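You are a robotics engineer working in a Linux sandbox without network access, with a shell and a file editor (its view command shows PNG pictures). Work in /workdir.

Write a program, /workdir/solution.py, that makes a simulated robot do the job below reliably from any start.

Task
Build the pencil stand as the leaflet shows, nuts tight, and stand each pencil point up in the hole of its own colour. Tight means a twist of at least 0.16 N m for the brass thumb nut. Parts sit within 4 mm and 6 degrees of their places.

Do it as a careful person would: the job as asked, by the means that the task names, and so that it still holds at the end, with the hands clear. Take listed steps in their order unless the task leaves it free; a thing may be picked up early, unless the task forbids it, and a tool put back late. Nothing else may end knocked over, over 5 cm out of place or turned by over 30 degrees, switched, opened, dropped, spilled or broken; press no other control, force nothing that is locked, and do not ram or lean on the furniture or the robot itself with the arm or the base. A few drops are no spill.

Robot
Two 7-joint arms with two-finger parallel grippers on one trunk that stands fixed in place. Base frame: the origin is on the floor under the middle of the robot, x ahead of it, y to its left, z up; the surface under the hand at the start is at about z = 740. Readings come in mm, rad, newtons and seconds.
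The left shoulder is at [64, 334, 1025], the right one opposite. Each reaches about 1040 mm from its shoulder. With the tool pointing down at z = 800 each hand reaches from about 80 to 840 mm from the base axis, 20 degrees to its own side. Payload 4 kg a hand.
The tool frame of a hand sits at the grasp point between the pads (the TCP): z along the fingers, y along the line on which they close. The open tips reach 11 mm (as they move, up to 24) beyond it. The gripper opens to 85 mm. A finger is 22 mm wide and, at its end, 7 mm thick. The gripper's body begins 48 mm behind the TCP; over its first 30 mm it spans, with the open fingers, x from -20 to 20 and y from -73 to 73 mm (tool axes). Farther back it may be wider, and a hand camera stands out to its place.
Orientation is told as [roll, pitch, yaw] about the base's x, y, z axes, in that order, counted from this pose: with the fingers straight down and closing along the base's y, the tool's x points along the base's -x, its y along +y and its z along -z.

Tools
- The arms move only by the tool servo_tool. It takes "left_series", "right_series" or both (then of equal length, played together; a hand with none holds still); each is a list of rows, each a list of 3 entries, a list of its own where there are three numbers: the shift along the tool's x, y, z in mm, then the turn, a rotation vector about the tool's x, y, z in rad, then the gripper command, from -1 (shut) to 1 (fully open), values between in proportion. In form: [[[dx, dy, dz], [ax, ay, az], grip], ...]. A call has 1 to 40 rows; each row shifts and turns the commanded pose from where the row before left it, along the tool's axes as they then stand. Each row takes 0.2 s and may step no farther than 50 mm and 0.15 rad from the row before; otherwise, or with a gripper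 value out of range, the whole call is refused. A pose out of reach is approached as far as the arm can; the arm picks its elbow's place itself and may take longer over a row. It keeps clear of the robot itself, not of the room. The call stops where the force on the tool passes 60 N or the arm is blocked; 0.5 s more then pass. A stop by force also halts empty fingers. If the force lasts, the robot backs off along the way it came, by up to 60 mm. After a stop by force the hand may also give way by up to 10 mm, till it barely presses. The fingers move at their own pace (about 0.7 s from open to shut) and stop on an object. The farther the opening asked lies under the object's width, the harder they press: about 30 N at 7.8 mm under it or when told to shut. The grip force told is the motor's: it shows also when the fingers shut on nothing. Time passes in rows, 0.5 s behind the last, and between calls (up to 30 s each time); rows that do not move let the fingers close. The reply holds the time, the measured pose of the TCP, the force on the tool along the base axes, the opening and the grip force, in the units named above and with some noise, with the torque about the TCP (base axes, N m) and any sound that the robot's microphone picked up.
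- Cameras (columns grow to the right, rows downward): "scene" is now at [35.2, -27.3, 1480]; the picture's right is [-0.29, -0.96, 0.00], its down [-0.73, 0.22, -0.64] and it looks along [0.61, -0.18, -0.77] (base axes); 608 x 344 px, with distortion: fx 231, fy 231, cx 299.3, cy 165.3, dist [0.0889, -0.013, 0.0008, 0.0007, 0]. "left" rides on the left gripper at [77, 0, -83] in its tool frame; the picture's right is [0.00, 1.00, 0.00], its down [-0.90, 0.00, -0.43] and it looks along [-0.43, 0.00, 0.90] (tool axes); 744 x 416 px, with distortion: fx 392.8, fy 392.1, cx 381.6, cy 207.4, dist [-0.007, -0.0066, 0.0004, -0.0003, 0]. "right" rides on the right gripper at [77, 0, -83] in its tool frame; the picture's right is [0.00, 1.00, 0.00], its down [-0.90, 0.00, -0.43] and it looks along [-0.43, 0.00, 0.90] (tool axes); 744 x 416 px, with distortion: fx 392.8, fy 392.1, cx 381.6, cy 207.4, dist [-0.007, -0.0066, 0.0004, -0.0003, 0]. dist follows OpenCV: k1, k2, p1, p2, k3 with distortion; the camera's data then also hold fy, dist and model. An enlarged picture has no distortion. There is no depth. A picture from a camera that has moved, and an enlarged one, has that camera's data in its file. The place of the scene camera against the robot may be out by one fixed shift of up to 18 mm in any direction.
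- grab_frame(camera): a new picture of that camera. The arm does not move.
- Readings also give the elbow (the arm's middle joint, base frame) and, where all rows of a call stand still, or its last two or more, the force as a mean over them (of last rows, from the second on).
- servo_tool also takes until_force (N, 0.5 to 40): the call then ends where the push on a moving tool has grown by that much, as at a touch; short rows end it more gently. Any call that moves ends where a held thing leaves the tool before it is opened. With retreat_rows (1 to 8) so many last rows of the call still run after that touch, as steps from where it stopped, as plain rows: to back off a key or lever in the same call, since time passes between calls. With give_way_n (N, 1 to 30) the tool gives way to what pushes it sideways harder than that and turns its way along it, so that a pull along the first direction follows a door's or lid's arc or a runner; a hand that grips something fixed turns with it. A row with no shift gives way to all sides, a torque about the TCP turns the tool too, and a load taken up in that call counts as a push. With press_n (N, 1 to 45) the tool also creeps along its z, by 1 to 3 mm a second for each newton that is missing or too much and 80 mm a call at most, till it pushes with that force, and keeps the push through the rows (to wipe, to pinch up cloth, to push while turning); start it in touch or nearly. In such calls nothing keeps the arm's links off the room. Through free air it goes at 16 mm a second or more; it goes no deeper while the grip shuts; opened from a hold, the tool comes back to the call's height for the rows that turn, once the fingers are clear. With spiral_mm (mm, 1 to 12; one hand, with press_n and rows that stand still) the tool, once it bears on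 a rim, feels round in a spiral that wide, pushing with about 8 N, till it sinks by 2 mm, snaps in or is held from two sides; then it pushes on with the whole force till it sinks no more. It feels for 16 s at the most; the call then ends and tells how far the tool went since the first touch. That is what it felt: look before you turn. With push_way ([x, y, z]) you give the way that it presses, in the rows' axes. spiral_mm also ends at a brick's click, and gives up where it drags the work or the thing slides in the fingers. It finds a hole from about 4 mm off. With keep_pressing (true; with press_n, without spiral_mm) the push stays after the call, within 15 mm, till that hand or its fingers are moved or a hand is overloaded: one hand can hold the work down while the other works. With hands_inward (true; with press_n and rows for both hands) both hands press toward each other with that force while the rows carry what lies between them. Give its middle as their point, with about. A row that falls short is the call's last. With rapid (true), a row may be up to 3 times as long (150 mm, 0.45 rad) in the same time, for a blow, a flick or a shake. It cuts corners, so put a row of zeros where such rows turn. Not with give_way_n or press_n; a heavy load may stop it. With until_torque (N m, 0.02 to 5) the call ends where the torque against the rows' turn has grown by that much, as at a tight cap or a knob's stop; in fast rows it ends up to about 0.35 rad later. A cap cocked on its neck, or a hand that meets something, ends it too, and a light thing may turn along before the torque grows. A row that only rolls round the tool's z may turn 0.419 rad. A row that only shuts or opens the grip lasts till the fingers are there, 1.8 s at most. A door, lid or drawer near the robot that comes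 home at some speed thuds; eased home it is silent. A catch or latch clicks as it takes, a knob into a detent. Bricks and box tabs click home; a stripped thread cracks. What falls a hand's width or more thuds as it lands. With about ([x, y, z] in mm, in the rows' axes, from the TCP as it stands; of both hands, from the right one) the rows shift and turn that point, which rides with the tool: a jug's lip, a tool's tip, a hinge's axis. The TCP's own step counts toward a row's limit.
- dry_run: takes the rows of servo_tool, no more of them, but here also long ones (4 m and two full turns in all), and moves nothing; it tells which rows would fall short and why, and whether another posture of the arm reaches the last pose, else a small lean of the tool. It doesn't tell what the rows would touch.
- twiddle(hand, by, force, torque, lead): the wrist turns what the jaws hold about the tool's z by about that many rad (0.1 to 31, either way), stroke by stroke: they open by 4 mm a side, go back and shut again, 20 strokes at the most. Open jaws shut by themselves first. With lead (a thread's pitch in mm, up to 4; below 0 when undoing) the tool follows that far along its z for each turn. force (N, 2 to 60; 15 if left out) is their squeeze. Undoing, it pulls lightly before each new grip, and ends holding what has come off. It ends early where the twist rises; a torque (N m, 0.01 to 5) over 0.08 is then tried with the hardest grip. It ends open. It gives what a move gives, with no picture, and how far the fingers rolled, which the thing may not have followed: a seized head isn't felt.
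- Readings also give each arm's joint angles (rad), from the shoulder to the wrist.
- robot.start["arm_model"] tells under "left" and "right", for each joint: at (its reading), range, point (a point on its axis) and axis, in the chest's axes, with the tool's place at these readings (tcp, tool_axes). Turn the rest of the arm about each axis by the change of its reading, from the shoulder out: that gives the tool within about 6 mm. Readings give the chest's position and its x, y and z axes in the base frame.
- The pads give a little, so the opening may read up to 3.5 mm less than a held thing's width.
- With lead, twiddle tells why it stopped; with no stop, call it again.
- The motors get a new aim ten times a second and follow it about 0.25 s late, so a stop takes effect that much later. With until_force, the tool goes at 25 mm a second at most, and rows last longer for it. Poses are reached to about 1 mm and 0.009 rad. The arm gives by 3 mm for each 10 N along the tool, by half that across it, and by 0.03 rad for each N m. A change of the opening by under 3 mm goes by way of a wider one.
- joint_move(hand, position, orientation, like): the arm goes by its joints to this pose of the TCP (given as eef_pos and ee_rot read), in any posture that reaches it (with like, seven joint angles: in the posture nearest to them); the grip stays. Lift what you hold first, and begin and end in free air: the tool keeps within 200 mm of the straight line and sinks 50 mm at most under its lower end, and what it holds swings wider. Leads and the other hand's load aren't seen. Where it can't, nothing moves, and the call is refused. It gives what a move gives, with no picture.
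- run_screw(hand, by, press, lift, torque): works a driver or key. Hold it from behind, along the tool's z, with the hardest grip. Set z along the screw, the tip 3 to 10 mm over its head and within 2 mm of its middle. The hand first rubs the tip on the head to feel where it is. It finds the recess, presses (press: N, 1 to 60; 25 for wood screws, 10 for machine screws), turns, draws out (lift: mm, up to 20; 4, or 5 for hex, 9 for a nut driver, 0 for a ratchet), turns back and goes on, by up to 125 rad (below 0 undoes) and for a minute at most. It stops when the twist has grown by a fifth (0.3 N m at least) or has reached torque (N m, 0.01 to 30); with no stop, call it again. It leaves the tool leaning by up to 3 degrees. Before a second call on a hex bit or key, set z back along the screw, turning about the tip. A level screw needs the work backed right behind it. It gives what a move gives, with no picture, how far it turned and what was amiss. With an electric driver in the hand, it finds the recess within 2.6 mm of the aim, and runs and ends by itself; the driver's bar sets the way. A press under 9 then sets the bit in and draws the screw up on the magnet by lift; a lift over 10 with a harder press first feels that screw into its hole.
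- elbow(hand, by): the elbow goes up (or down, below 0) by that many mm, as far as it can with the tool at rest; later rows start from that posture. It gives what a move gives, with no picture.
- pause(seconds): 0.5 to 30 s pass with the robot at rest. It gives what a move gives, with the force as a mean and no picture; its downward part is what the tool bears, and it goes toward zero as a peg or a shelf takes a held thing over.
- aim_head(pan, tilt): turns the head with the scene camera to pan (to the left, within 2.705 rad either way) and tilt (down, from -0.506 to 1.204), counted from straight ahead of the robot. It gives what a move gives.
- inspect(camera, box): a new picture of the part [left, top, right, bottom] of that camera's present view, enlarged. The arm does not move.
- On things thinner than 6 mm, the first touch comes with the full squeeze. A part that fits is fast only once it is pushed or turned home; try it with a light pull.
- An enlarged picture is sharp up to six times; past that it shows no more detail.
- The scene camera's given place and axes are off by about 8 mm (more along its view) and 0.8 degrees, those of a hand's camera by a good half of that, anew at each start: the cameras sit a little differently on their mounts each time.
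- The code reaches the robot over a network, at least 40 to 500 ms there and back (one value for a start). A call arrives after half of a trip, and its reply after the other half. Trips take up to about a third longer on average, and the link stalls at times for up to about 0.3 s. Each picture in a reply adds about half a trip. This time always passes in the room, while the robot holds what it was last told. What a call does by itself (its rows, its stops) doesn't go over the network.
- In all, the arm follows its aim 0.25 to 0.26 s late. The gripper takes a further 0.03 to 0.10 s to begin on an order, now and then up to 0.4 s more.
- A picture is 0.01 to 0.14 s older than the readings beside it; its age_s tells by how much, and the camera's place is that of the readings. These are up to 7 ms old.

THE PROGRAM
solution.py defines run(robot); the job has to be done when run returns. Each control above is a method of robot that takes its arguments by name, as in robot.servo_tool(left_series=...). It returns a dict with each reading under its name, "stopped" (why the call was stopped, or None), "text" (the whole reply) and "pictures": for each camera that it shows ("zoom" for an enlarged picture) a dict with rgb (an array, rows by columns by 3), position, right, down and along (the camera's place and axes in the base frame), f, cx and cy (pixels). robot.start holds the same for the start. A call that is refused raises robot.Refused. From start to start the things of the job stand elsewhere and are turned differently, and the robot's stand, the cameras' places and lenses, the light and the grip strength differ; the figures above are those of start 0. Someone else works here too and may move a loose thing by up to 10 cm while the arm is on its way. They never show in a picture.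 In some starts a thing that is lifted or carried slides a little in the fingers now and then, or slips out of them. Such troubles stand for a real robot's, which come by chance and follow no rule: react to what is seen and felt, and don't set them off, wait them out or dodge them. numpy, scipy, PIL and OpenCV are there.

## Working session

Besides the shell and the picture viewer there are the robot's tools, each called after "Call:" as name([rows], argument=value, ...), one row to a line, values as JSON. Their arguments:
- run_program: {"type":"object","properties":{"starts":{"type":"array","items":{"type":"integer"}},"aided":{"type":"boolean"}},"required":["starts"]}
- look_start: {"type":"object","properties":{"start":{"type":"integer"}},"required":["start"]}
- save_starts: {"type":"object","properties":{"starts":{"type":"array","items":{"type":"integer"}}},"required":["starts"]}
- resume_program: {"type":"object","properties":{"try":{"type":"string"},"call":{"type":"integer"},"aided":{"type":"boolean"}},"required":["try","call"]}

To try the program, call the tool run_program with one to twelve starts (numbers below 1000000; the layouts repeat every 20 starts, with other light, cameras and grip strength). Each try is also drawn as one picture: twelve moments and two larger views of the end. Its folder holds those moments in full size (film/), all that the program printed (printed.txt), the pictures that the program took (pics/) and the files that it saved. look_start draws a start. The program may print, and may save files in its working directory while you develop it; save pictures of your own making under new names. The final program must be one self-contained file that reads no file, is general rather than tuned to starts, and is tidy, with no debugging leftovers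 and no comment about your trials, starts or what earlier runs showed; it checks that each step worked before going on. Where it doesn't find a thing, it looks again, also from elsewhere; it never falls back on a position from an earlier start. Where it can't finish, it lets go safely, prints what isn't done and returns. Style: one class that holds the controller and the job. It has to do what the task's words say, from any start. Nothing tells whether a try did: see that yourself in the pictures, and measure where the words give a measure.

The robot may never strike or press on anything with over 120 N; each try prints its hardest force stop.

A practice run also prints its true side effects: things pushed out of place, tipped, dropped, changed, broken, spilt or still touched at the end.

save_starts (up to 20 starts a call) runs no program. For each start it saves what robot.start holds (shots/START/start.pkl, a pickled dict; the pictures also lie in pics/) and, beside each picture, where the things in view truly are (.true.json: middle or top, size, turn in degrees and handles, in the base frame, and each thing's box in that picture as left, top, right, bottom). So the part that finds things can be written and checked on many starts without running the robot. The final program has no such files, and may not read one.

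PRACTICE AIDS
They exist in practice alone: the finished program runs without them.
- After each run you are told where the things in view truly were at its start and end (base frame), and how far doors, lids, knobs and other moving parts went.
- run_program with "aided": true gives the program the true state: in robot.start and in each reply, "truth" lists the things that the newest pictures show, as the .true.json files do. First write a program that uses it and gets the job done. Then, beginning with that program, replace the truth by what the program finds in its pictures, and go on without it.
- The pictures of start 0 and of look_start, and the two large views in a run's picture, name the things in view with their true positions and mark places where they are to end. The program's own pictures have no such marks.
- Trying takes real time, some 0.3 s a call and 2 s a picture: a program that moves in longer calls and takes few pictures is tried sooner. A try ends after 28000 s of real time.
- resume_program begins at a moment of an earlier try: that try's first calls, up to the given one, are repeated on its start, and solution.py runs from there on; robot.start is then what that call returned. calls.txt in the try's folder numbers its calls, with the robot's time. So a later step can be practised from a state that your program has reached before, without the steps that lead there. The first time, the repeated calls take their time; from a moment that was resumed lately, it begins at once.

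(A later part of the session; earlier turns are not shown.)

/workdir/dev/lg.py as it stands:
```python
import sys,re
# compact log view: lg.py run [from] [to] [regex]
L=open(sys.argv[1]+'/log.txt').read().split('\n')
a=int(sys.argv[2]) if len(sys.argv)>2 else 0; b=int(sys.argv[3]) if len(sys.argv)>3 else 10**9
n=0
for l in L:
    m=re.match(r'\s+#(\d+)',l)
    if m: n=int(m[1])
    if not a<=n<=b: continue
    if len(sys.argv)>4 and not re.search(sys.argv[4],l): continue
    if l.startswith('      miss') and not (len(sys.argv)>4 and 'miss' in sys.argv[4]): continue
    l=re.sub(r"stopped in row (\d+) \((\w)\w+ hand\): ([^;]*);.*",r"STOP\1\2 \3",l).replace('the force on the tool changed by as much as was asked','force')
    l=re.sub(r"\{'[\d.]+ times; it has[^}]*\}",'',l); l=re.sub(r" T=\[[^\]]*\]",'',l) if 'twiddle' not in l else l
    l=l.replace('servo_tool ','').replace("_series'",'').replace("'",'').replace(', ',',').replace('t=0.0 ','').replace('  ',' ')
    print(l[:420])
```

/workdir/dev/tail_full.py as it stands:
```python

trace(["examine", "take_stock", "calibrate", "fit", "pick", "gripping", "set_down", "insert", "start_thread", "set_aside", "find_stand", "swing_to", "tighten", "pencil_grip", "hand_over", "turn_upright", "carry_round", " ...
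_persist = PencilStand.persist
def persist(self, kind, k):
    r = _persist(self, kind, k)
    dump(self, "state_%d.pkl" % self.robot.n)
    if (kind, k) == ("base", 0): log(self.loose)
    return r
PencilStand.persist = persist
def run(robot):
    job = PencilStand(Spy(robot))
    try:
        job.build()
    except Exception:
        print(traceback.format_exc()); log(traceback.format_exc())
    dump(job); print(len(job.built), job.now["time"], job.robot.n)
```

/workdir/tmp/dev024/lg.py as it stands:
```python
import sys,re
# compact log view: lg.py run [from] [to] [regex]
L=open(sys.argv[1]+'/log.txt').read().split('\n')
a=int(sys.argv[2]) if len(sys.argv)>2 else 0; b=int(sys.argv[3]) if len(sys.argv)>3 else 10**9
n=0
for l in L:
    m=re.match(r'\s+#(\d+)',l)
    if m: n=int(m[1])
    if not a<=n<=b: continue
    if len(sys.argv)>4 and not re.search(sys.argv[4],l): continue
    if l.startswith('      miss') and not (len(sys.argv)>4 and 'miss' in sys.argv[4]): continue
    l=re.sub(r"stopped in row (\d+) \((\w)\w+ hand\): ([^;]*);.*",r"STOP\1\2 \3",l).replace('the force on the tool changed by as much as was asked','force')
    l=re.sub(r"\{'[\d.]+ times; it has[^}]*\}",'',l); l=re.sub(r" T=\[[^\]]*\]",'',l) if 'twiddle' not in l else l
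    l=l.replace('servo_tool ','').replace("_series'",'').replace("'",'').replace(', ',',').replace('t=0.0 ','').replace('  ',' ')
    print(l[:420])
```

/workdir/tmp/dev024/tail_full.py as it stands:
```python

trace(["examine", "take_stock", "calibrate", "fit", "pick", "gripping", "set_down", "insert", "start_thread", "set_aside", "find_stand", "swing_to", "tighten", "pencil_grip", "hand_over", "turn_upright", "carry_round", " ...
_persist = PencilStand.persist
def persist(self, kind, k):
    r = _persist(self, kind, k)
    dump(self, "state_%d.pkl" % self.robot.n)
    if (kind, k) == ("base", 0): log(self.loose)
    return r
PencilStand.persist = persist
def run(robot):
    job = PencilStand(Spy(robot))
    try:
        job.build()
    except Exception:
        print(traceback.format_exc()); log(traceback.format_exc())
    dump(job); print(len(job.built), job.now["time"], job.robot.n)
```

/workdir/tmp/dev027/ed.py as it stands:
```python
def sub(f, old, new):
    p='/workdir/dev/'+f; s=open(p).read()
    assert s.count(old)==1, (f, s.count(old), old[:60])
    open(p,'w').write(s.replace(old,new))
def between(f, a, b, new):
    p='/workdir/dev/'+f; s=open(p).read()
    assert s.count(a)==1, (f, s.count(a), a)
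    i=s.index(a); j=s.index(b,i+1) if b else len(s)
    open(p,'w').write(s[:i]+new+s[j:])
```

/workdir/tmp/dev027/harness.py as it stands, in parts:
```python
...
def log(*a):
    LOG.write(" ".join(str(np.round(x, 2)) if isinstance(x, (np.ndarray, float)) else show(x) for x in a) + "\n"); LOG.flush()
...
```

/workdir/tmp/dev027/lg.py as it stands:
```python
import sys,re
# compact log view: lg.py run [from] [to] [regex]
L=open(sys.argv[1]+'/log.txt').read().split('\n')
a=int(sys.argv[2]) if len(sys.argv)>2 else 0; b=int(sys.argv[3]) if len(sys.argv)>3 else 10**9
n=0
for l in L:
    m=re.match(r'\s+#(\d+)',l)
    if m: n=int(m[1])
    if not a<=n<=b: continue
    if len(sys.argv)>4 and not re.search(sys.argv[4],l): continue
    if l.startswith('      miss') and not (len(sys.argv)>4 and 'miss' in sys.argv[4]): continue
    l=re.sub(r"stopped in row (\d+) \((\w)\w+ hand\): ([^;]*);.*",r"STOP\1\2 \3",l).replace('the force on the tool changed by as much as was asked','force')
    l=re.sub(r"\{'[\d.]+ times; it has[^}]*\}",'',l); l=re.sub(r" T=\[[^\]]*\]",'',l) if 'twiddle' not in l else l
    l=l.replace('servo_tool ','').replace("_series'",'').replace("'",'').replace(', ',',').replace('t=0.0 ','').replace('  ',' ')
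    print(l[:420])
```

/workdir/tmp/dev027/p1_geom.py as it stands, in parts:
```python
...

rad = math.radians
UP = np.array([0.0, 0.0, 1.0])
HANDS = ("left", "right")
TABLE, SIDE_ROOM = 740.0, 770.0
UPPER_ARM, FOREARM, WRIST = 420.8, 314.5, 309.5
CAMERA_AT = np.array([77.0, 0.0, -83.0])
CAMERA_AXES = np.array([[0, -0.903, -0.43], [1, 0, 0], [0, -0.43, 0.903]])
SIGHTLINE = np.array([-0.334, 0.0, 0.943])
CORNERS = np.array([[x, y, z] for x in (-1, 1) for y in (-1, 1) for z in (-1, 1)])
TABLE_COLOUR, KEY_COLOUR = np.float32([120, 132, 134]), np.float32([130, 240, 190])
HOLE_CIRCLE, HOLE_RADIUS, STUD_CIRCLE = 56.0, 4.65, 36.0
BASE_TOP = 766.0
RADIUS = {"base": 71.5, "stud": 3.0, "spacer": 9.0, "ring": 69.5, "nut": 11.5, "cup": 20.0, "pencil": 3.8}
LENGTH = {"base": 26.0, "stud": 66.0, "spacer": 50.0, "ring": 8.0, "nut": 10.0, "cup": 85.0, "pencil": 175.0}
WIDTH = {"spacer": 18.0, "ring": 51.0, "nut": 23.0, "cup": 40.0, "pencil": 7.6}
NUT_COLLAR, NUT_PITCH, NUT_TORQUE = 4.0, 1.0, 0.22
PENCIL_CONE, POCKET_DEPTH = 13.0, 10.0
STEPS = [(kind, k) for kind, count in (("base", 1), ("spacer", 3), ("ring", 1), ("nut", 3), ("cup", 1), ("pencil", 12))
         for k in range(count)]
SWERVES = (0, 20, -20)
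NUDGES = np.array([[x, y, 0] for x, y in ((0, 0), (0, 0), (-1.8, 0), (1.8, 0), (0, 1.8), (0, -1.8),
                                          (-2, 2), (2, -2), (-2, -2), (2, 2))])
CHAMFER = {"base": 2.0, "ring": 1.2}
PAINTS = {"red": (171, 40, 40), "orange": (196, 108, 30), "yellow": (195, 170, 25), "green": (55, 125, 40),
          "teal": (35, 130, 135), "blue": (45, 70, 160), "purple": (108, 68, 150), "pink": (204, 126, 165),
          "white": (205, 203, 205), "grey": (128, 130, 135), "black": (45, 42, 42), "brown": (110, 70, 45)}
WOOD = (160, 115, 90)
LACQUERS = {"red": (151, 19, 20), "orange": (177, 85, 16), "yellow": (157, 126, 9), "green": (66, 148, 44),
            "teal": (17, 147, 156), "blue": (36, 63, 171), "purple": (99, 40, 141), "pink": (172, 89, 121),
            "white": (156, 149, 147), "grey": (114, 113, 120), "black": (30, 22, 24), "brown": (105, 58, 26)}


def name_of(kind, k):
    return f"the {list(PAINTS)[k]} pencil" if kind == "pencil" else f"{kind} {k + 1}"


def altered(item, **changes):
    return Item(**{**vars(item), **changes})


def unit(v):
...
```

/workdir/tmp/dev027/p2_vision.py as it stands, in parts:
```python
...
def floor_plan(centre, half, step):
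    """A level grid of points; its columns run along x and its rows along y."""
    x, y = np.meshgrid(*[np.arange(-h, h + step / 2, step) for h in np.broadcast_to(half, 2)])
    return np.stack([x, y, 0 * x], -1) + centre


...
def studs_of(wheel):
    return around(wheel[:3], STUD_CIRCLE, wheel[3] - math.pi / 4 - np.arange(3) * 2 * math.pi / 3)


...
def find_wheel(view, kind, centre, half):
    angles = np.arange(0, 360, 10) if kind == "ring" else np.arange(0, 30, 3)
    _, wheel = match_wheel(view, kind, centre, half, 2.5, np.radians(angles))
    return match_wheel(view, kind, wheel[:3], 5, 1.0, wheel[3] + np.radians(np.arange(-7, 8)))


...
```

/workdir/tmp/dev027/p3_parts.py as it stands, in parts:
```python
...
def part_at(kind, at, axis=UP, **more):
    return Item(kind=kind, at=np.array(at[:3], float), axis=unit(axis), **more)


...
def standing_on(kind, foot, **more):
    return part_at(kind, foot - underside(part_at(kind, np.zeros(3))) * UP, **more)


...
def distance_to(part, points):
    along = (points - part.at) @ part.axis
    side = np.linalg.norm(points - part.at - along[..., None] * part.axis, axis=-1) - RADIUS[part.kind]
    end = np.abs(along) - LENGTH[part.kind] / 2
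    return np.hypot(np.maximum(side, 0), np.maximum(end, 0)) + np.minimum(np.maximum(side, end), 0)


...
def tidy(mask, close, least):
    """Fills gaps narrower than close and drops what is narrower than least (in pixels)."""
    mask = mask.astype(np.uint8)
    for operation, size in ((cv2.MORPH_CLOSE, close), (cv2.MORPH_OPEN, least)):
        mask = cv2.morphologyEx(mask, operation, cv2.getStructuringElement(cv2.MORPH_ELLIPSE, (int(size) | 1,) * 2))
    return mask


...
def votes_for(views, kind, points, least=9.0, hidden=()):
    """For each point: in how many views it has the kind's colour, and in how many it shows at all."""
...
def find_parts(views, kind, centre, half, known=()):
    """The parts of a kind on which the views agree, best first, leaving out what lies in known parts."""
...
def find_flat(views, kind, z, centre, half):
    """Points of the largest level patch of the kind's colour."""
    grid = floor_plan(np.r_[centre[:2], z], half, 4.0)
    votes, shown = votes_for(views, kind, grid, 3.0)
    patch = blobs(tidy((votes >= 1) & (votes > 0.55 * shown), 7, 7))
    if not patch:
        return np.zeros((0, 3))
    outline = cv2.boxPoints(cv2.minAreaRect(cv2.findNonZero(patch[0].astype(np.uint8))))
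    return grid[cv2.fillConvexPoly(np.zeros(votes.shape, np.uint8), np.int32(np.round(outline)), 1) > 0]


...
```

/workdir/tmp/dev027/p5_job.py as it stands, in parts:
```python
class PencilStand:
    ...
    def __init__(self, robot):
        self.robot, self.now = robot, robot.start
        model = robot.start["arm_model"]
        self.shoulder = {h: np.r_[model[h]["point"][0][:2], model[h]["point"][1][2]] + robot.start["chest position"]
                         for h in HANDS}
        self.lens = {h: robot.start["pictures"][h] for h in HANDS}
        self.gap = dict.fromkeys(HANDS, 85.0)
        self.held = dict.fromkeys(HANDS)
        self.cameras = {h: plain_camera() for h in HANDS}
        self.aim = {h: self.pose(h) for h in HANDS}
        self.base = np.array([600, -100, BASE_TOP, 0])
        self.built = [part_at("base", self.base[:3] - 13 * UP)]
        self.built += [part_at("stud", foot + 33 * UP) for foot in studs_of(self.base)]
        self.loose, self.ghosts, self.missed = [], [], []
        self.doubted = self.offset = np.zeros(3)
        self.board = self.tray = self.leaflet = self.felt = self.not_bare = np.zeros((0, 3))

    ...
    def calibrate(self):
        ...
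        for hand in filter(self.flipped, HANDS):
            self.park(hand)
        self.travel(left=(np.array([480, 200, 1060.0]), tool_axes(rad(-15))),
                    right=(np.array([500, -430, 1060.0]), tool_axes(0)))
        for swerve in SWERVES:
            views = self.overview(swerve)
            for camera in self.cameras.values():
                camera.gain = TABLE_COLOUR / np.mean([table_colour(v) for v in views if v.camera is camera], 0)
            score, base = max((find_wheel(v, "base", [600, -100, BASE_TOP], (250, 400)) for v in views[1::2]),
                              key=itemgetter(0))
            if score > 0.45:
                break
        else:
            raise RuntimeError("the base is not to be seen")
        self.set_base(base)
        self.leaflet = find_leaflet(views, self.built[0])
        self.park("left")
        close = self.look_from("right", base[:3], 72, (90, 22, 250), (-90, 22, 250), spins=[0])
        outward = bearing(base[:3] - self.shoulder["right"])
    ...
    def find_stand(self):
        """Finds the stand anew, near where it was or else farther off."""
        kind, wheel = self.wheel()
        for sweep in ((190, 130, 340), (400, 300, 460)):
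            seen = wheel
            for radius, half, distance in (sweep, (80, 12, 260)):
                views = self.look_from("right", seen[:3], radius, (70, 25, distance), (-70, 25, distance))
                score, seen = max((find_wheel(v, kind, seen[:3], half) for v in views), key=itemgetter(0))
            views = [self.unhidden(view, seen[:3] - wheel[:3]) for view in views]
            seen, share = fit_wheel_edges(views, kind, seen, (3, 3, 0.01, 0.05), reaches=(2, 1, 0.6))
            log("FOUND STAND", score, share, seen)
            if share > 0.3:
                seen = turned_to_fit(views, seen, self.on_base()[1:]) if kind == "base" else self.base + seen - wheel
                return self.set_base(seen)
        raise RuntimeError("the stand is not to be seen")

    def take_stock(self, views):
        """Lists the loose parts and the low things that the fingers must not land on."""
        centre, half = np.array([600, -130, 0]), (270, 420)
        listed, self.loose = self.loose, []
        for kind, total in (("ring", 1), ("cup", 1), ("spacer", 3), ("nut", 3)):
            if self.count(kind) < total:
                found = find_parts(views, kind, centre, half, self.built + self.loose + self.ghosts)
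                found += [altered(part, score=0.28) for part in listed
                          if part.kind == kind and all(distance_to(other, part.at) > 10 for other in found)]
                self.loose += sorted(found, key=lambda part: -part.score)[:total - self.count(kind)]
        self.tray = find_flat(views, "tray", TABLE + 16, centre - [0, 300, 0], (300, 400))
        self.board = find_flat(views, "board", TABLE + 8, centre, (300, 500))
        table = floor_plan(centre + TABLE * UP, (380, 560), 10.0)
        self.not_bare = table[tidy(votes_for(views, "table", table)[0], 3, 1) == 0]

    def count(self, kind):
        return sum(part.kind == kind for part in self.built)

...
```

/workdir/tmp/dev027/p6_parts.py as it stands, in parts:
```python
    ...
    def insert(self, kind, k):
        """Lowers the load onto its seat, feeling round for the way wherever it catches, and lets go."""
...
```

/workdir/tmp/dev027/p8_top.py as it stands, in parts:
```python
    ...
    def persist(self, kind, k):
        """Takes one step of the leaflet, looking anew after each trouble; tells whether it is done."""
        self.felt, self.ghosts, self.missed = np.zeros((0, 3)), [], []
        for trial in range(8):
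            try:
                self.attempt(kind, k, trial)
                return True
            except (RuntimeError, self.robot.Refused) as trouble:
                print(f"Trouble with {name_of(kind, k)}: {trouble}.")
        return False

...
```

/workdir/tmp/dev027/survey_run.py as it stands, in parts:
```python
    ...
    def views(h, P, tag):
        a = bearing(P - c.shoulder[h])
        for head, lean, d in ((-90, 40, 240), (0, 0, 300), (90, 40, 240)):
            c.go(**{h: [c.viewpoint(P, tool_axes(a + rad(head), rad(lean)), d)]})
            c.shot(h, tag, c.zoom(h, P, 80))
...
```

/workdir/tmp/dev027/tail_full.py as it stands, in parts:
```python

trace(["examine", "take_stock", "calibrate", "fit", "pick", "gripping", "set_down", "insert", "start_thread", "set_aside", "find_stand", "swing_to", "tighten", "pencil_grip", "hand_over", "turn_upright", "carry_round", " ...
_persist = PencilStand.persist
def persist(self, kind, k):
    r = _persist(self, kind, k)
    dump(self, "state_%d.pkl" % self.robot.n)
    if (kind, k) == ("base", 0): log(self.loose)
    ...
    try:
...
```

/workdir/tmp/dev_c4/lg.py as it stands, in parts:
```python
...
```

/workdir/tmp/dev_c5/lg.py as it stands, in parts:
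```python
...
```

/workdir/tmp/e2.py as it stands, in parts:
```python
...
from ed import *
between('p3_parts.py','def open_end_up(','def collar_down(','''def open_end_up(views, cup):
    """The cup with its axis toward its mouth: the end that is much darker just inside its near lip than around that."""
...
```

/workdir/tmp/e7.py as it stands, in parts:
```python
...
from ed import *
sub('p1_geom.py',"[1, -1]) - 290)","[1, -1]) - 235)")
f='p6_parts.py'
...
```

```bash
cd /workdir; for s in 79 80 81 82; do echo "=== $s"; grep -nE "^! attempt|^REFUTED" -B0 runs/027_start$s/log.txt | cut -c1-220; done; python3 dev/lg.py runs/027_start81 0 400 "TOUCH|ROLLED|ABOVE|HELD|EXAMINED|^! |> attempt|STAND|SEEN" | sed -n '/attempt \[nut,0,0\]/,/attempt \[nut,1,0\]/p' | head -90
```

```text
=== 79
328:REFUTED <nut [ 432.4 -220.2  775.5] [-0.617  0.265  0.741] 0.58> 0.23 [] [0.68, 0.50, 0.00]
--
331:! attempt the nut is not where it was
=== 80
367:! attempt the nut has moved
--
423:REFUTED <nut [ 721.  -129.4  750. ] [-0.  0.  1.] 0.28> 0.04 [] [0.00, 0.00, 0.00]
--
426:! attempt the nut is not where it was
=== 81
472:! attempt the nut did not take its thread
--
538:REFUTED <nut [ 469.4 -199.8  771.2] [-0.555  0.321  0.767] 0.5> 0.19 [] [0.74, 0.39, 0.08]
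--
541:! attempt the nut is not where it was
--
792:REFUTED <nut [388.6 -10.8 763. ] [-0.012  0.157  0.988] 0.46> 0.03 [] [0.00, 0.00, 0.00]
--
795:! attempt the nut is not where it was
--
861:! attempt the nut has moved
=== 82
940:! attempt the pencil has moved
> attempt [nut,0,0] 
EXAMINED <nut [670.4 -82.9 751.1] [-0.068 -0.215 0.974] 0.52> 0.68 739.6 [0.51,1.00,0.93]
SEEN <nut [672.5 -83.3 751.9] [-0.068 -0.215 0.974] 0.52> 0.83 [ 2.08 -0.43 0. ]
HELD <nut [ 0.2 0. 19.9] [ 0.037 0.002 -0.999] 0.52>
STAND 0.61 [-0.04 -0.99 -0.  -0.06]
ABOVE [ 0.48 1.04 13.04]
TOUCH [0.38 1.34 8.34]
ROLLED [ 0.89 -0.46 8.64]
STAND 0.7 [-0.42 -0.58 -0.  -0.73]
ABOVE [-0.29 -0.16 11.84]
TOUCH [ 1.11 -0.36 8.54]
ROLLED [ 1.7 -0.53 8.75]
STAND 0.71 [ 0.28 -0.21 -0.  0. ]
ABOVE [ 1.96 -0.72 11.75]
TOUCH [ 2.67 -0.4  8.45]
ROLLED [ 3.81 -1.84 8.95]
STAND 0.73 [-0.06 -0.42 -0.  0.03]
ABOVE [-1.52 -0.57 11.65]
TOUCH [-1.02 0.33 8.55]
ROLLED [ 0.09 -0.44 8.56]
STAND 0.74 [-0.21 0.41 -0.  -0.01]
ABOVE [-0.23 1.72 12.45]
TOUCH [-0.23 1.42 8.55]
ROLLED [1.08 0.19 8.76]
STAND 0.72 [ 0.13 -0.09 -0.  -0.02]
ABOVE [-0.4 -2.07 12.15]
TOUCH [-0.3 -2.47 8.45]
ROLLED [ 0.33 -2.98 8.55]
STAND 0.72 [-0.12 0.22 -0.  0.04]
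ABOVE [-0.19 -0.32 12.66]
TOUCH [-0.29 0.08 8.56]
ROLLED [ 0.51 -0.87 8.55]
STAND 0.72 [-0.01 -0.12 -0.  0.03]
ABOVE [-1.56 2.06 12.65]
TOUCH [-0.53 1.45 8.56]
ROLLED [ 0.35 -0.92 8.46]
STAND 0.73 [ 0.13 -0.18 -0.  0.04]
ABOVE [ 1.33 -1.49 13.35]
TOUCH [ 1.22 -1.97 8.66]
ROLLED [ 0.92 -2.5  8.66]
! start_thread the nut did not take its thread
! fit the nut did not take its thread
! attempt the nut did not take its thread
> attempt [nut,0,1] 
FOUND STAND 0.91 0.68 [ 649.74 -204.26 824.45  2.54]
! examine the nut is not where it was
! fit the nut is not where it was
! attempt the nut is not where it was
> attempt [nut,0,2] 
FOUND STAND 0.91 0.66 [ 649.62 -203.94 824.45  2.54]
EXAMINED <nut [460.3 -83.7 750.1] [0. 0. 1.] 0.66> 0.71 741.07 [0.99,0.97,0.97]
SEEN <nut [460.9 -86.1 749.5] [0. 0. 1.] 0.66> 0.84 [ 0.66 -2.41 -0. ]
HELD <nut [-1.3 0. 19.8] [-0.005 -0.004 -1.  ] 0.66>
STAND 0.6 [ 1.27 -1.05 -0.  0.1 ]
ABOVE [ 0.5 -0.31 13.29]
TOUCH [ 0.8 -1.61 7.89]
ROLLED [ 0.88 -1.  7.71]
STAND 0.67 [ 0.65 -0.51 -0.  -1.06]
ABOVE [ 0.12 -0.06 12.2 ]
TOUCH [ 0.22 -0.16 8.2 ]
ROLLED [0.52 0.44 7.7 ]
STAND 0.74 [-0.8  0.26 -0.  -0.22]
ABOVE [ 0.69 0.68 12.39]
TOUCH [1.14 0.65 8.29]
ROLLED [-0.79 0.98 5.2 ]
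STAND 0.7 [ 0.82 -1.04 -0.  0.05]
ABOVE [-1.01 0.32 11.79]
TOUCH [-0.95 -0.67 7.59]
ROLLED [-1.31 1.57 5.6 ]
STAND 0.62 [ 0.64 0.8 -0.  0.82]
> attempt [nut,1,0] 
```

```bash
cd /workdir; for d in runs/0{18,20,24,25,27}_start*; do echo "$(basename $d): $(grep -c . $d/printed.txt) | $(grep -E 'slipped' $d/printed.txt | sed -E 's/Trouble with ([a-z]+ [0-9a-z]+).*/\1/' | tr '\n' ',') | $(tail -1 $d/printed.txt | cut -c1-60)"; done; for d in runs/026_start*; do echo "$(basename $d): $(cat $d/printed.txt | sed -E 's/Trouble with //' | cut -c1-60 | tr '\n' ';' | cut -c1-600)"; done; cat dev/tail_chaos.py
```

```text
018_start0: 6 | nut 1, | 24 1961.6 684
018_start21: 9 |  | 7 456.7 185
018_start23: 4 |  | 24 1664.1 626
018_start24: 3 |  | 24 1727.1 658
018_start27: 4 |  | 24 1916.0 706
018_start28: 4 | cup 1, | 24 1941.4 646
018_start33: 8 |  | 9 781.4 259
018_start34: 9 |  | 4 100.3 37
018_start35: 8 | ring 1, | 7 502.0 181
018_start37: 10 |  | 7 391.0 172
018_start38: 11 | nut 2, | 11 1176.3 283
018_start39: 3 |  | 24 1788.3 659
020_start41: 3 |  | 24 1727.6 595
020_start42: 11 | nut 1, | 10 1123.4 338
020_start45: 13 | ring 1,cup 1, | 11 1442.4 426
020_start46: 9 |  | 24 1854.3 721
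020_start49: 8 | nut 2, | 9 1202.0 308
020_start50: 2 |  | 24 1584.5 621
020_start51: 2 | nut 2, | 24 1716.8 634
020_start52: 2 |  | 24 1514.3 599
020_start53: 9 |  | 10 1161.8 346
020_start54: 8 | nut 1,nut 1, | 8 1411.8 563
020_start55: 6 | ring 1, | 24 2124.9 762
020_start57: 8 |  | 14 1301.8 342
024_start60: 5 | spacer 2,ring 1, | 24 1833.8 748
024_start61: 3 | nut 1, | 24 1986.2 694
024_start62: 1 |  | 24 1676.5 688
024_start63: 1 |  | 24 1558.1 553
024_start64: 2 |  | 24 1679.3 674
024_start65: 2 |  | 24 1875.8 683
024_start66: 1 |  | 24 1576.1 621
024_start67: 2 |  | 24 1596.3 595
024_start68: 2 | nut 2, | 24 1707.9 644
024_start69: 1 |  | 24 1550.6 572
024_start70: 17 | ring 1,nut 1,nut 2,nut 3, | 21 3956.8 1594
024_start71: 10 | cup 1, | 11 1327.9 384
025_start72: 3 |  | 24 1761.5 694
025_start73: 3 | nut 1, | 24 2075.7 705
027_start74: 2 | spacer 3, | 24 1818.2 639
027_start75: 3 | spacer 3,nut 1, | 24 1969.0 765
027_start76: 1 |  | 24 1713.2 717
027_start77: 1 |  | 24 1799.6 647
027_start78: 8 | nut 1,nut 1,nut 1,nut 3, | 24 2726.9 918
027_start79: 2 |  | 24 1577.5 626
027_start80: 3 |  | 24 1721.4 686
027_start81: 5 |  | 24 2135.8 864
027_start82: 2 |  | 24 1767.0 684
027_start83: 1 |  | 24 1683.8 590
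027_start84: 1 |  | 24 1662.4 672
027_start85: 1 |  | 24 1645.8 635
026_start60: drop spacer [642. -43. 868.];spacer 3: the spacer slipped out of the right hand (test).;drop ring [583. -91. 848.];ring 1: the ring slipped out of the right hand (test).;ring 1: the ring slipped out of the right hand.;drop nut [ 566. -199.  853.];nut 1: the nut slipped out of the right hand (test).;drop cup [681. -99. 879.];cup 1: the cup slipped out of the right hand (test).;cup 1: the cup cannot be seated in this grip.;drop pencil [ 491. -559.  835.];the yellow pencil: the pencil slipped out of the right hand ;drop pencil [ 498. -357.  929.];the white pencil: the pencil slipped out of the ri
026_start61: drop spacer [506. -63. 870.];spacer 3: the spacer slipped out of the right hand (test).;drop ring [ 639. -122.  851.];ring 1: the ring slipped out of the right hand (test).;nut 1: the nut is not where it was.;nut 1: the nut slipped out of the right hand.;drop cup [434.  78. 844.];cup 1: the cup slipped out of the right hand (test).;drop pencil [ 602. -473.  833.];the purple pencil: the pencil slipped out of the right hand ;drop pencil [ 584. -273.  928.];the grey pencil: the pencil slipped out of the right hand (t;drop pencil [ 566. -247.  929.];the black pencil: the pencil slipped out of the 
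026_start62: drop spacer [520.  26. 867.];spacer 3: the spacer slipped out of the right hand (test).;drop ring [ 580. -137.  847.];ring 1: the ring slipped out of the right hand (test).;ring 1: the ring slipped out of the right hand.;ring 1: the ring did not go home.;ring 1: the ring did not go home.;ring 1: the ring did not go home.;ring 1: the ring did not go home.;ring 1: the ring did not go home.;ring 1: the ring did not go home.;FAILED ring 0;7 920.6 428;
026_start63: drop spacer [715. -19. 870.];spacer 2: the spacer slipped out of the right hand (test).;drop ring [527. -57. 849.];ring 1: the ring slipped out of the right hand (test).;drop nut [435. -68. 853.];nut 1: the nut slipped out of the right hand (test).;drop cup [ 634. -139.  845.];cup 1: the cup slipped out of the right hand (test).;drop pencil [ 529. -461.  834.];the green pencil: the pencil slipped out of the right hand (;drop pencil [ 373. -448.  930.];the grey pencil: the pencil slipped out of the right hand (t;drop pencil [ 456. -292.  928.];the brown pencil: the pencil slipped out of the rig
026_start64: drop spacer [648. -88. 868.];spacer 2: the spacer slipped out of the right hand (test).;drop ring [575. -79. 850.];ring 1: the ring slipped out of the right hand (test).;drop nut [ 443. -101.  854.];nut 1: the nut slipped out of the right hand (test).;drop cup [547.  41. 800.];cup 1: the cup slipped out of the right hand (test).;cup 1: the cup slipped out of the right hand.;cup 1: the cup cannot be seated in this grip.;cup 1: the cup cannot be seated in this grip.;cup 1: the cup slipped out of the right hand.;cup 1: the cup slipped out of the right hand.;cup 1: the stand does not show clearly.
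026_start65: drop spacer [476. -94. 869.];spacer 2: the spacer slipped out of the right hand (test).;drop ring [596.  56. 849.];ring 1: the ring slipped out of the right hand (test).;drop nut [678. -51. 854.];nut 1: the nut slipped out of the right hand (test).;drop cup [ 490. -201.  877.];cup 1: the cup slipped out of the right hand (test).;drop pencil [ 603. -524.  809.];the red pencil: the pencil slipped out of the right hand (te;drop pencil [ 556. -265.  931.];the white pencil: the pencil slipped out of the right hand (;drop pencil [ 409. -433.  931.];the black pencil: the pencil slipped out of the rig
026_start66: drop spacer [ 566. -174.  870.];spacer 3: the spacer slipped out of the right hand (test).;drop ring [ 616. -210.  875.];ring 1: the ring slipped out of the right hand (test).;drop nut [ 496. -185.  855.];nut 1: the nut slipped out of the right hand (test).;drop cup [ 484. -180.  883.];cup 1: the cup slipped out of the right hand (test).;drop pencil [ 630. -530.  833.];the red pencil: the pencil slipped out of the right hand (te;the red pencil: a finger touched something beside the pencil;the red pencil: a finger touched something beside the pencil;drop pencil [ 670. -287.  930.];the grey penc
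026_start67: drop spacer [ 532. -236.  870.];spacer 2: the spacer slipped out of the right hand (test).;drop ring [578.  19. 849.];ring 1: the ring slipped out of the right hand (test).;drop nut [554. -97. 813.];nut 1: the nut slipped out of the right hand (test).;drop cup [ 712. -129.  840.];cup 1: the cup slipped out of the right hand (test).;drop pencil [ 463. -528.  835.];the purple pencil: the pencil slipped out of the right hand ;drop pencil [ 476. -226.  928.];the grey pencil: the pencil slipped out of the right hand (t;drop pencil [ 453. -382.  930.];the black pencil: the pencil slipped out of the 
026_start68: drop spacer [ 637. -124.  870.];spacer 2: the spacer slipped out of the right hand (test).;drop ring [630. -71. 849.];ring 1: the ring slipped out of the right hand (test).;drop nut [ 488. -263.  853.];nut 1: the nut slipped out of the right hand (test).;drop cup [ 659. -144.  877.];cup 1: the cup slipped out of the right hand (test).;cup 1: the cup cannot be gripped or pushed where it is.;cup 1: the cup cannot be gripped or pushed where it is.;cup 1: the cup cannot be gripped or pushed where it is.;cup 1: the cup cannot be gripped or pushed where it is.;cup 1: the cup cannot be gripped or pus
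026_start69: drop spacer [ 456. -161.  869.];spacer 1: the spacer slipped out of the right hand (test).;ring 1: the ring slipped out of the right hand.;drop nut [ 424. -206.  854.];nut 1: the nut slipped out of the right hand (test).;drop cup [ 710. -132.  904.];cup 1: the cup slipped out of the right hand (test).;cup 1: the cup is not where it was.;drop pencil [ 633. -465.  833.];the purple pencil: the pencil slipped out of the right hand ;drop pencil [ 528. -271.  931.];the grey pencil: the pencil slipped out of the right hand (t;drop pencil [ 526. -268.  930.];the black pencil: the pencil slipped out of
026_start70: drop spacer [ 432. -237.  870.];spacer 1: the spacer slipped out of the right hand (test).;drop ring [585. 156. 819.];ring 1: the ring slipped out of the right hand (test).;drop nut [574. -85. 809.];nut 1: the nut slipped out of the right hand (test).;drop cup [ 695. -226.  906.];cup 1: the cup slipped out of the right hand (test).;drop pencil [ 470. -561.  830.];the pink pencil: the pencil slipped out of the right hand (t;drop pencil [ 526. -270.  929.];the white pencil: the pencil slipped out of the right hand (;the white pencil: the white pencil is not to be seen.;the white pencil: the whit
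026_start71: drop spacer [ 728. -275.  869.];spacer 2: the spacer slipped out of the right hand (test).;drop ring [ 527. -197.  849.];ring 1: the ring slipped out of the right hand (test).;ring 1: the ring slipped out of the right hand.;drop nut [576. -74. 853.];nut 1: the nut slipped out of the right hand (test).;drop cup [ 631. -172.  905.];cup 1: the cup slipped out of the right hand (test).;drop pencil [ 356. -490.  833.];the green pencil: the pencil slipped out of the right hand (;drop pencil [ 298. -390.  930.];the grey pencil: the pencil slipped out of the right hand (t;drop pencil [ 338. -126.  929

exec(open("/workdir/dev/tail_full.py").read().split("def run(robot)")[0])
_play = PencilStand.play
CH = {"armed": False}
def play(self, paths, **options):
    held = self.held["right"]
    if CH["armed"] and held and list(paths) == ["right"] and len(paths["right"]) >= 5 and not options:
        CH["armed"] = False
        n = int(CH["rng"].integers(1, len(paths["right"])))
        _play(self, {"right": paths["right"][:n]})
        log("DROP", self.load("right")); print("drop", held.kind, self.load("right").at.round())
        self.held["right"] = None
        self.grip("right", WIDTH[held.kind] + 8)
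        raise RuntimeError(f"the {held.kind} slipped out of the right hand (test)")
    return _play(self, paths, **options)
PencilStand.play = play
def run(robot):
    job = PencilStand(Spy(robot)); rng = CH["rng"] = np.random.default_rng(int(robot.start["pictures"]["scene"]["rgb"].sum()))
    try:
        s = int(rng.integers(3))
        plan = [("base", 0, False)] + [("spacer", k, k == s) for k in range(3)] + [("ring", 0, True), ("nut", 0, True), ("cup", 0, True)]
        plan += [("pencil", int(rng.integers(8)), True), ("pencil", int(rng.integers(8, 10)), True), ("pencil", int(rng.integers(10, 12)), True)]
        for kind, k, drop in plan:
            CH["armed"] = drop
            if kind == "pencil":
                job.built = [p for p in job.built if p.kind != "pencil" or True]
                job.count = lambda kind, job=job: 0 if kind == "pencil" else PencilStand.count(job, kind)
                globals()["dump"] = lambda job, name="state.pkl": pickle.dump({k: v for k, v in vars(job).items() if k not in ("robot", "count")}, open(name, "wb"))
            if not job.persist(kind, k):
                print("FAILED", kind, k)
                if kind in ("base", "spacer", "ring"): break
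                with suppress(RuntimeError): job.put_down()
                job.loose = [p for p in job.loose if p.kind != "pencil"]
        CH["armed"] = False
        STEPS[:] = []
        job.build()
    except Exception:
        print(traceback.format_exc()); log(traceback.format_exc())
    dump(job); print(len(job.built), job.now["time"], job.robot.n)
```

```bash
cd /workdir; cat dev/ed.py; cat dev/p[1-9]*_*.py | grep -v '^\s*log(' | awk 'length>120' | wc -l; cat dev/p[1-9]*_*.py | grep -v '^\s*log(' | awk 'length>130' | wc -l; grep -n "log(" dev/p[1-9]*_*.py | grep -v "np.log\|math.log" | cut -c1-110; python3 dev/lg.py runs/027_start82 330 400 "SEEN|TRAY|^! |attempt|CLOSE|PATCH|locate" | cut -c1-330
```

```text
def sub(f, old, new):
    p='/workdir/dev/'+f; s=open(p).read()
    assert s.count(old)==1, (f, s.count(old), old[:60])
    open(p,'w').write(s.replace(old,new))
def between(f, a, b, new):
    p='/workdir/dev/'+f; s=open(p).read()
    assert s.count(a)==1, (f, s.count(a), a)
    i=s.index(a); j=s.index(b,i+1) if b else len(s)
    open(p,'w').write(s[:i]+new+s[j:])
42
8
dev/p5_job.py:68:            log("      miss", q - p, off * 1000)
dev/p5_job.py:308:        log("STAND", share, (seen - wheel) * [1, 1, 1, 57])
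dev/p5_job.py:325:            log("FOUND STAND", score, share, seen)
dev/p5_job.py:365:            log("REFUTED", found, share, guesses, [filled(view, found) for view in views])
dev/p5_job.py:370:        log("EXAMINED", found, share, underside(found), [filled(view, found) for view in vie
dev/p6_parts.py:66:        log("SEEN", seen, share, seen.at - part.at, *([colour_gap(lacquer_of([view], seen),
dev/p6_parts.py:90:        log("HELD", held)
dev/p6_parts.py:217:                log("ABOVE", self.load("right").at - goal.at)
dev/p6_parts.py:233:            log("TOUCH", self.load("right").at - goal.at)
dev/p6_parts.py:247:            log("TOUCH", self.load("right").at - goal.at)
dev/p6_parts.py:253:            log("ROLLED", self.load("right").at - goal.at)
dev/p6_parts.py:268:            log("TWIDDLE", rolled, high)
dev/p7_pencils.py:12:            log("TRAY", centre, np.ptp(self.tray, axis=0), found, self.loose)
dev/p7_pencils.py:19:            log("PATCH", centre, found)
dev/p7_pencils.py:24:                log("CLOSE", pencil)
dev/p7_pencils.py:72:        log("HANDED", held)
dev/p7_pencils.py:102:        log("GAUGE", share, end_of(seen, -1) - end_of(held, -1), end_of(seen, 1) - end_o
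dev/p7_pencils.py:141:        log("ABOVE", end_of(self.load("right"), -1) - place)
dev/p7_pencils.py:145:        log("SUNK", end_of(self.load("right"), -1) - place)
dev/p8_top.py:36:                log(self.loose)
dev/p8_top.py:59:                log("LOOK OVER", pencil.colour, share)
> attempt [pencil,2,0] 
> locate [2,False,[ 575.4 -125.7 983.7],0] 
< locate <yellowpencil [ 611.6 -570.9 760. ] [-0.999 -0.038 0.  ] 0.63>
SEEN <yellowpencil [ 609.9 -571.6 760. ] [-0.999 -0.038 0.  ] 0.63> 1.0 [-1.7 -0.79 0. ] 0.17675643 [<yellowpencil [ 608.9 -571.7 760. ] [-0.999 -0.038 0.  ] 0.63>,0.48]
> attempt [pencil,3,0] 
> locate [3,False,[ 601. -130.  979.7],0] 
< locate <greenpencil [ 602. -420.9 760. ] [0.999 0.038 0.  ] 0.73>
SEEN <greenpencil [ 602.2 -420.1 760. ] [ 0.999 0.038 -0.  ] 0.73> 0.11 [0.14 0.76 0. ] 0.62468356 [<greenpencil [ 594.2 -420.4 760. ] [ 0.999 0.038 -0.  ] 0.73>,0.38]
! pick the pencil has moved
! stand the pencil has moved
! attempt the pencil has moved
> attempt [pencil,3,1] 
> locate [3,True,[ 612.4 -420.7 812.2],0] 
TRAY [ 605.05 -460.48 756. ] [204. 316.  0.] [<pencil [ 606.7 -548.2 760. ] [0.999 0.039 0.  ] 0.82>,<pencil [ 602.9 -448.1 760. ] [0.999 0.037 0.  ] 0.76>,<pencil [ 602. -423.3 760. ] [0.999 0.038 0.  ] 0.74>,<pencil [ 605.2 -398.  760. ] [0.999 0.038 0.  ] 0.71>,<pencil [ 610.7 -598.5 760. ] [0.999 0.041 0.  ] 0.68>,<pencil [ 
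< locate <greenpencil [ 602. -423.3 760. ] [0.999 0.038 0.  ] 0.74>
SEEN <greenpencil [ 601.8 -424.  760. ] [0.999 0.038 0.  ] 0.74> 0.98 [-0.18 -0.68 -0. ] 0.053280905 [<greenpencil [ 599.8 -424.1 760. ] [0.999 0.038 0.  ] 0.74>,0.74]
```

```bash
cd /workdir; cat > tmp/e28.py <<'EOF'
import sys; sys.path.insert(0, 'dev')
from ed import sub, between
s = open('dev/p1_geom.py').read()
head = '''"""Builds the pencil stand as its leaflet shows, and stands each pencil point up in the hole of its colour.

Both hand cameras are calibrated on the base. Each part is found by its colour, measured by its outline in close
pictures, gripped, and lowered until it is felt to be home. After any trouble the step begins anew with fresh pictures.
Lengths are in mm, and places are in the robot's base frame unless the tool's is named.
"""
'''
s = head + s
open('dev/p1_geom.py', 'w').write(s)
between('p1_geom.py', 'rad = math.radians', '\n\ndef name_of', '''rad = math.radians
UP = np.array([0.0, 0.0, 1.0])
CORNERS = np.array(list(product((-1, 1), repeat=3)))
NO_POINTS = np.zeros((0, 3))

# The robot, with a hand's camera and its line of sight past the fingers in the tool's frame.
HANDS = ("left", "right")
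UPPER_ARM, FOREARM, WRIST = 420.8, 314.5, 309.5
CAMERA_AT = np.array([77.0, 0.0, -83.0])
CAMERA_AXES = np.array([[0, -0.903, -0.43], [1, 0, 0], [0, -0.43, 0.903]])
SIGHTLINE = np.array([-0.334, 0.0, 0.943])

# The room: the table's height, how far the wrists may go to either side, and the middle of the area that is searched.
TABLE, SIDE_ROOM = 740.0, 770.0
WORK_MIDDLE = np.array([600.0, -130.0, TABLE])

# The kit. WIDTH is what the fingers span when they hold a part.
RADIUS = {"base": 71.5, "stud": 3.0, "spacer": 9.0, "ring": 69.5, "nut": 11.5, "cup": 20.0, "pencil": 3.8}
LENGTH = {"base": 26.0, "stud": 66.0, "spacer": 50.0, "ring": 8.0, "nut": 10.0, "cup": 85.0, "pencil": 175.0}
WIDTH = {"spacer": 18.0, "ring": 51.0, "nut": 23.0, "cup": 40.0, "pencil": 7.6}
CHAMFER = {"base": 2.0, "ring": 1.2}
HOLE_CIRCLE, HOLE_RADIUS, STUD_CIRCLE, POCKET_DEPTH = 56.0, 4.65, 36.0, 10.0
NUT_COLLAR, NUT_PITCH, PENCIL_CONE = 4.0, 1.0, 13.0

# Colours as they show once the table has TABLE_COLOUR: the ring's fields, clockwise, and the pencils.
TABLE_COLOUR, KEY_COLOUR = np.float32([120, 132, 134]), np.float32([130, 240, 190])
PAINTS = {"red": (171, 40, 40), "orange": (196, 108, 30), "yellow": (195, 170, 25), "green": (55, 125, 40),
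          "teal": (35, 130, 135), "blue": (45, 70, 160), "purple": (108, 68, 150), "pink": (204, 126, 165),
          "white": (205, 203, 205), "grey": (128, 130, 135), "black": (45, 42, 42), "brown": (110, 70, 45)}
LACQUERS = {"red": (151, 19, 20), "orange": (177, 85, 16), "yellow": (157, 126, 9), "green": (66, 148, 44),
            "teal": (17, 147, 156), "blue": (36, 63, 171), "purple": (99, 40, 141), "pink": (172, 89, 121),
            "white": (156, 149, 147), "grey": (114, 113, 120), "black": (30, 22, 24), "brown": (105, 58, 26)}
WOOD = (160, 115, 90)

# The job: the leaflet's steps, the nuts' twist (N m), and how a step, a look (degrees) or an aim is tried again.
COUNTS = {"base": 1, "spacer": 3, "ring": 1, "nut": 3, "cup": 1, "pencil": 12}
STEPS = [(kind, k) for kind, count in COUNTS.items() for k in range(count)]
NUT_TORQUE = 0.22
ATTEMPTS = 14
SWERVES = (0, 20, -20)
NUDGES = np.array([[x, y, 0] for x, y in ((0, 0), (0, 0), (-1.8, 0), (1.8, 0), (0, 1.8), (0, -1.8),
                                          (-2, 2), (2, -2), (-2, -2), (2, 2))])


# Geometry
''')
for f in ('p3_parts.py', 'p5_job.py', 'p8_top.py'):
    t = open('dev/' + f).read().replace('np.zeros((0, 3))', 'NO_POINTS'); open('dev/' + f, 'w').write(t)
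sub('p5_job.py', '''        self.base = np.array([600, -100, BASE_TOP, 0])
        self.built = [part_at("base", self.base[:3] - 13 * UP)]
        self.built += [part_at("stud", foot + 33 * UP) for foot in studs_of(self.base)]
''', '''        self.base = np.zeros(4)
        self.built = [part_at("base", -LENGTH["base"] / 2 * UP)]
        self.built += [standing_on("stud", foot) for foot in studs_of(self.base)]
''')
sub('p5_job.py', '''            score, base = max((find_wheel(v, "base", [600, -100, BASE_TOP], (250, 400)) for v in views[1::2]),
                              key=itemgetter(0))
''', '''            sightings = [find_wheel(v, "base", WORK_MIDDLE + LENGTH["base"] * UP, (250, 430)) for v in views[1::2]]
            score, base = max(sightings, key=itemgetter(0))
''')
between('p5_job.py', '        centre, half = np.array([600, -130, 0]), (270, 420)', '    def count(self', '''        listed, self.loose = self.loose, []
        for kind in ("ring", "cup", "spacer", "nut"):
            wanted = COUNTS[kind] - self.count(kind)
            if wanted:
                found = find_parts(views, kind, WORK_MIDDLE, (270, 420), self.built + self.loose + self.ghosts)
                found += [altered(part, score=0.28) for part in listed
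                          if part.kind == kind and all(distance_to(other, part.at) > 10 for other in found)]
                self.loose += sorted(found, key=lambda part: -part.score)[:wanted]
        self.tray = find_flat(views, "tray", TABLE + 16, WORK_MIDDLE - [0, 300, 0], (300, 400))
        self.board = find_flat(views, "board", TABLE + 8, WORK_MIDDLE, (300, 500))
        table = floor_plan(WORK_MIDDLE, (380, 560), 10.0)
        self.not_bare = table[tidy(votes_for(views, "table", table)[0], 3, 1) == 0]

''')
sub('p5_job.py', 'score, seen = max((find_wheel(v, kind, seen[:3], half) for v in views), key=itemgetter(0))', '_, seen = max((find_wheel(v, kind, seen[:3], half) for v in views), key=itemgetter(0))')
sub('p5_job.py', 'log("FOUND STAND", score, share, seen)', 'log("FOUND STAND", share, seen)')
sub('p8_top.py', 'for trial in range(8):', 'for trial in range(ATTEMPTS):')
EOF
python3 tmp/e28.py; grep -n "BASE_TOP" dev/*.py tmp/job.py | cut -c1-120; cat dev/p[1-9]*_*.py | grep -v '^\s*log(' | awk 'length>120'
```

```text
    return covered(view, [view.place + (middle - CAMERA_AT + (half + 1.5) * CORNERS) @ tool.T for middle, half in fingers])
    return pixels + outward * shift[:, None], outward / scale, np.clip(b / 12, 0, 1) * (b >= np.maximum(a, c)) * visible, visible
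    spread = sum(cv2.matchTemplate(c * c, band, cv2.TM_CCORR) - cv2.matchTemplate(c, band, cv2.TM_CCORR) ** 2 / band.sum()
        score = cv2.matchTemplate(plan, pattern / norm(pattern), cv2.TM_CCORR) / np.sqrt(np.abs(spread) + 50 * band.sum())
    return part.at[2] - collar - upright * LENGTH[part.kind] / 2 - math.sqrt(max(1 - upright ** 2, 0)) * RADIUS[part.kind]
        return (r - g > 0.0014 * r * r - 0.02 * r) & (g > 0.48 * r) & (b - g < 0.06 * r) & (g - b < 4 + 0.6 * (r - g)) & (r < 140)
        return (2 * g - r - b > 0.02 * g + 0.0018 * g * g) & (np.abs(b - 0.94 * g) < 0.2 * g + 2) & (r < 1.12 * g) & (g < 105)
    ring, share = fit_part(views, part_at("ring", mean[:3] - 4 * R[:, 2], R[:, 2], red=R @ level(wheel[3])), 4, 0.1, (4, 2, 1, 0.6))
    colours = np.vstack([colours[shown] for colours, shown in (colours_along(v, pencil, np.arange(-65.0, 65)) for v in views)])
        total = sum(shown * np.clip(1.5 - colour_gap(colours, colour, brightness) / tolerance, 0, 1) for colours, shown in seen)
    butts, tips = [np.array([at_height(views[0], project(views[0], end_of(bar, side)), z) for z in heights]) for side in (-1, 1)]
        if pencil.score > 0.2 and all(distance_to(other, pencil.at) > 2 or abs(other.axis @ pencil.axis) < 0.9 for other in found):
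        return fit_outline([view], lambda x, _: silhouette(carried(posed(x), p, R), eye(view)), guess, (3, 3, 0.04), reaches)
    x, share = max((fitted([x[0], slide, x[2]], 2, 1) for slide in (0, x[1] + butt_beyond(view, carried(posed(x), p, R)))),
                    cost = 50 * (skew if top.axis[2] > -0.5 else math.pi - skew) + 3 * (bites[0] - bite + abs(aside) + abs(roll))
            poses = {hand: [self.aim[hand]] + [path[min(k, len(path) - 1)] for k in range(first, min(first + 40, count))]
        return np.vstack([self.leaflet, self.felt] + [surface(part) for part in self.loose + self.built if part is not but])
        return reach(self.shoulder[hand], p, R) > margin and all(norm(p - q) > 60 or norm(R - Q) > 0.5 for q, Q in self.missed)
                self.now = self.robot.joint_move(hand=hand, position=p.tolist(), orientation=angles.tolist(), like=joints)
        guesses = sorted(find_parts(views, kind, part.at, size + 20, others), key=lambda other: norm(other.at - part.at))
        found, share = max((fit_part(views, guess, 3, 0.1, (3, 2, 1, 0.6)) for guess in guesses[:1] + [part]), key=itemgetter(1))
            self.travel(right=self.viewpoint("right", centre - [15, 0, 0], rad(side * heading + swerve), 22, distance, [side * heading]))
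            views[-1].image *= np.clip(TABLE_COLOUR.mean() / (table_colour(views[-1]) * views[-1].camera.gain).mean(), 0.75, 1.3)
            poses = [(spot + 12 * UP - 25 * R[:, 2], R) for R in (tool_axes(heading, rad(55)), tool_axes(heading, rad(-35)))]
            return all(self.reaches("right", p, R, 15) and clearance(things, p, R, WIDTH[part.kind] + 12) > 8 for p, R in poses)
        options = ((spot, [a for a in np.radians(range(0, 360, 20)) if handy(spot, a)]) for spot in grid[cost.argsort()[:60]])
        if self.feel("right", p - self.aim["right"][0], 6) and norm(p - self.pose("right")[0]) > (4.8 if part.kind == "pencil" else 2.5):
            self.felt = np.vstack([self.felt] + [q + R @ [x, side * (gap / 2 + 4), fingertip(gap)] for x in (-6, 6) for side in (-1, 1)])
        hooked = [end_of(stud, 1)[2] for stud in self.built if stud.kind == "stud" and distance_to(part, surface(stud)).min() < 12]
        """A stroke of the shut fingers that pushes the part toward free room: their pose, and the shift that they make."""
            for heading, lean, height, aside in product(range(0, 360, 45), (0, -20, 20, -40, 40), (3, 11, 19), (0, -7, 7)):
                    options.append((cost + height + heading % 90 + 3 * abs(aside) + strain(shoulder, p, R), p, R, way, length))
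            p = p - way * next(s for s in range(0, 400, 3) if all(clearance(own, p - s * way + z * UP, R, 0) > 4 for z in (0, 20)))
            stops = [p + 40 * UP, p + 20 * UP, p + length * way + 40 * UP] + [p + s * way for s in range(0, length + 1, 20)]
            if norm(p - part.at) < 110 and all(clearance(points, q, R, 0) > 2 and self.reaches("right", q, R, 0) for q in stops):
        self.move("right", (self.aim["right"][0] - 5 * way, R), (self.aim["right"][0] - 6 * way + 40 * UP, R), stride=15.0)
            high = carried(nut, *self.pose("right")).at[2] - goal.at[2] - max(5.5 - NUT_PITCH * rolled / (2 * math.pi), 0.5)
        return next((p for p in self.loose if p.colour == colours[0]), None) or self.search_pencil(colours[0], near, swerve)
            self.swing_to("left", place - 110 * ahead + 250 * UP, upright @ turn([0, -0.2, 0]), [1.1, 0.5, 0, 1.6, 0, -0.8, 0])
        self.move("right", (np.r_[p0[:2], way[0][0][2]], R0), *way, self.threading(self.beside_hole(k), R, wheel[2] + 13))
        """Feels the pencil's length on the ring and lowers it through the k-th hole; tells whether it is in its pocket."""
        heights = np.r_[np.arange(top + 4, top - 5, -2), np.linspace(top - 14, floor + 12, 5), np.arange(floor + 4, floor - 22, -2)]
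```

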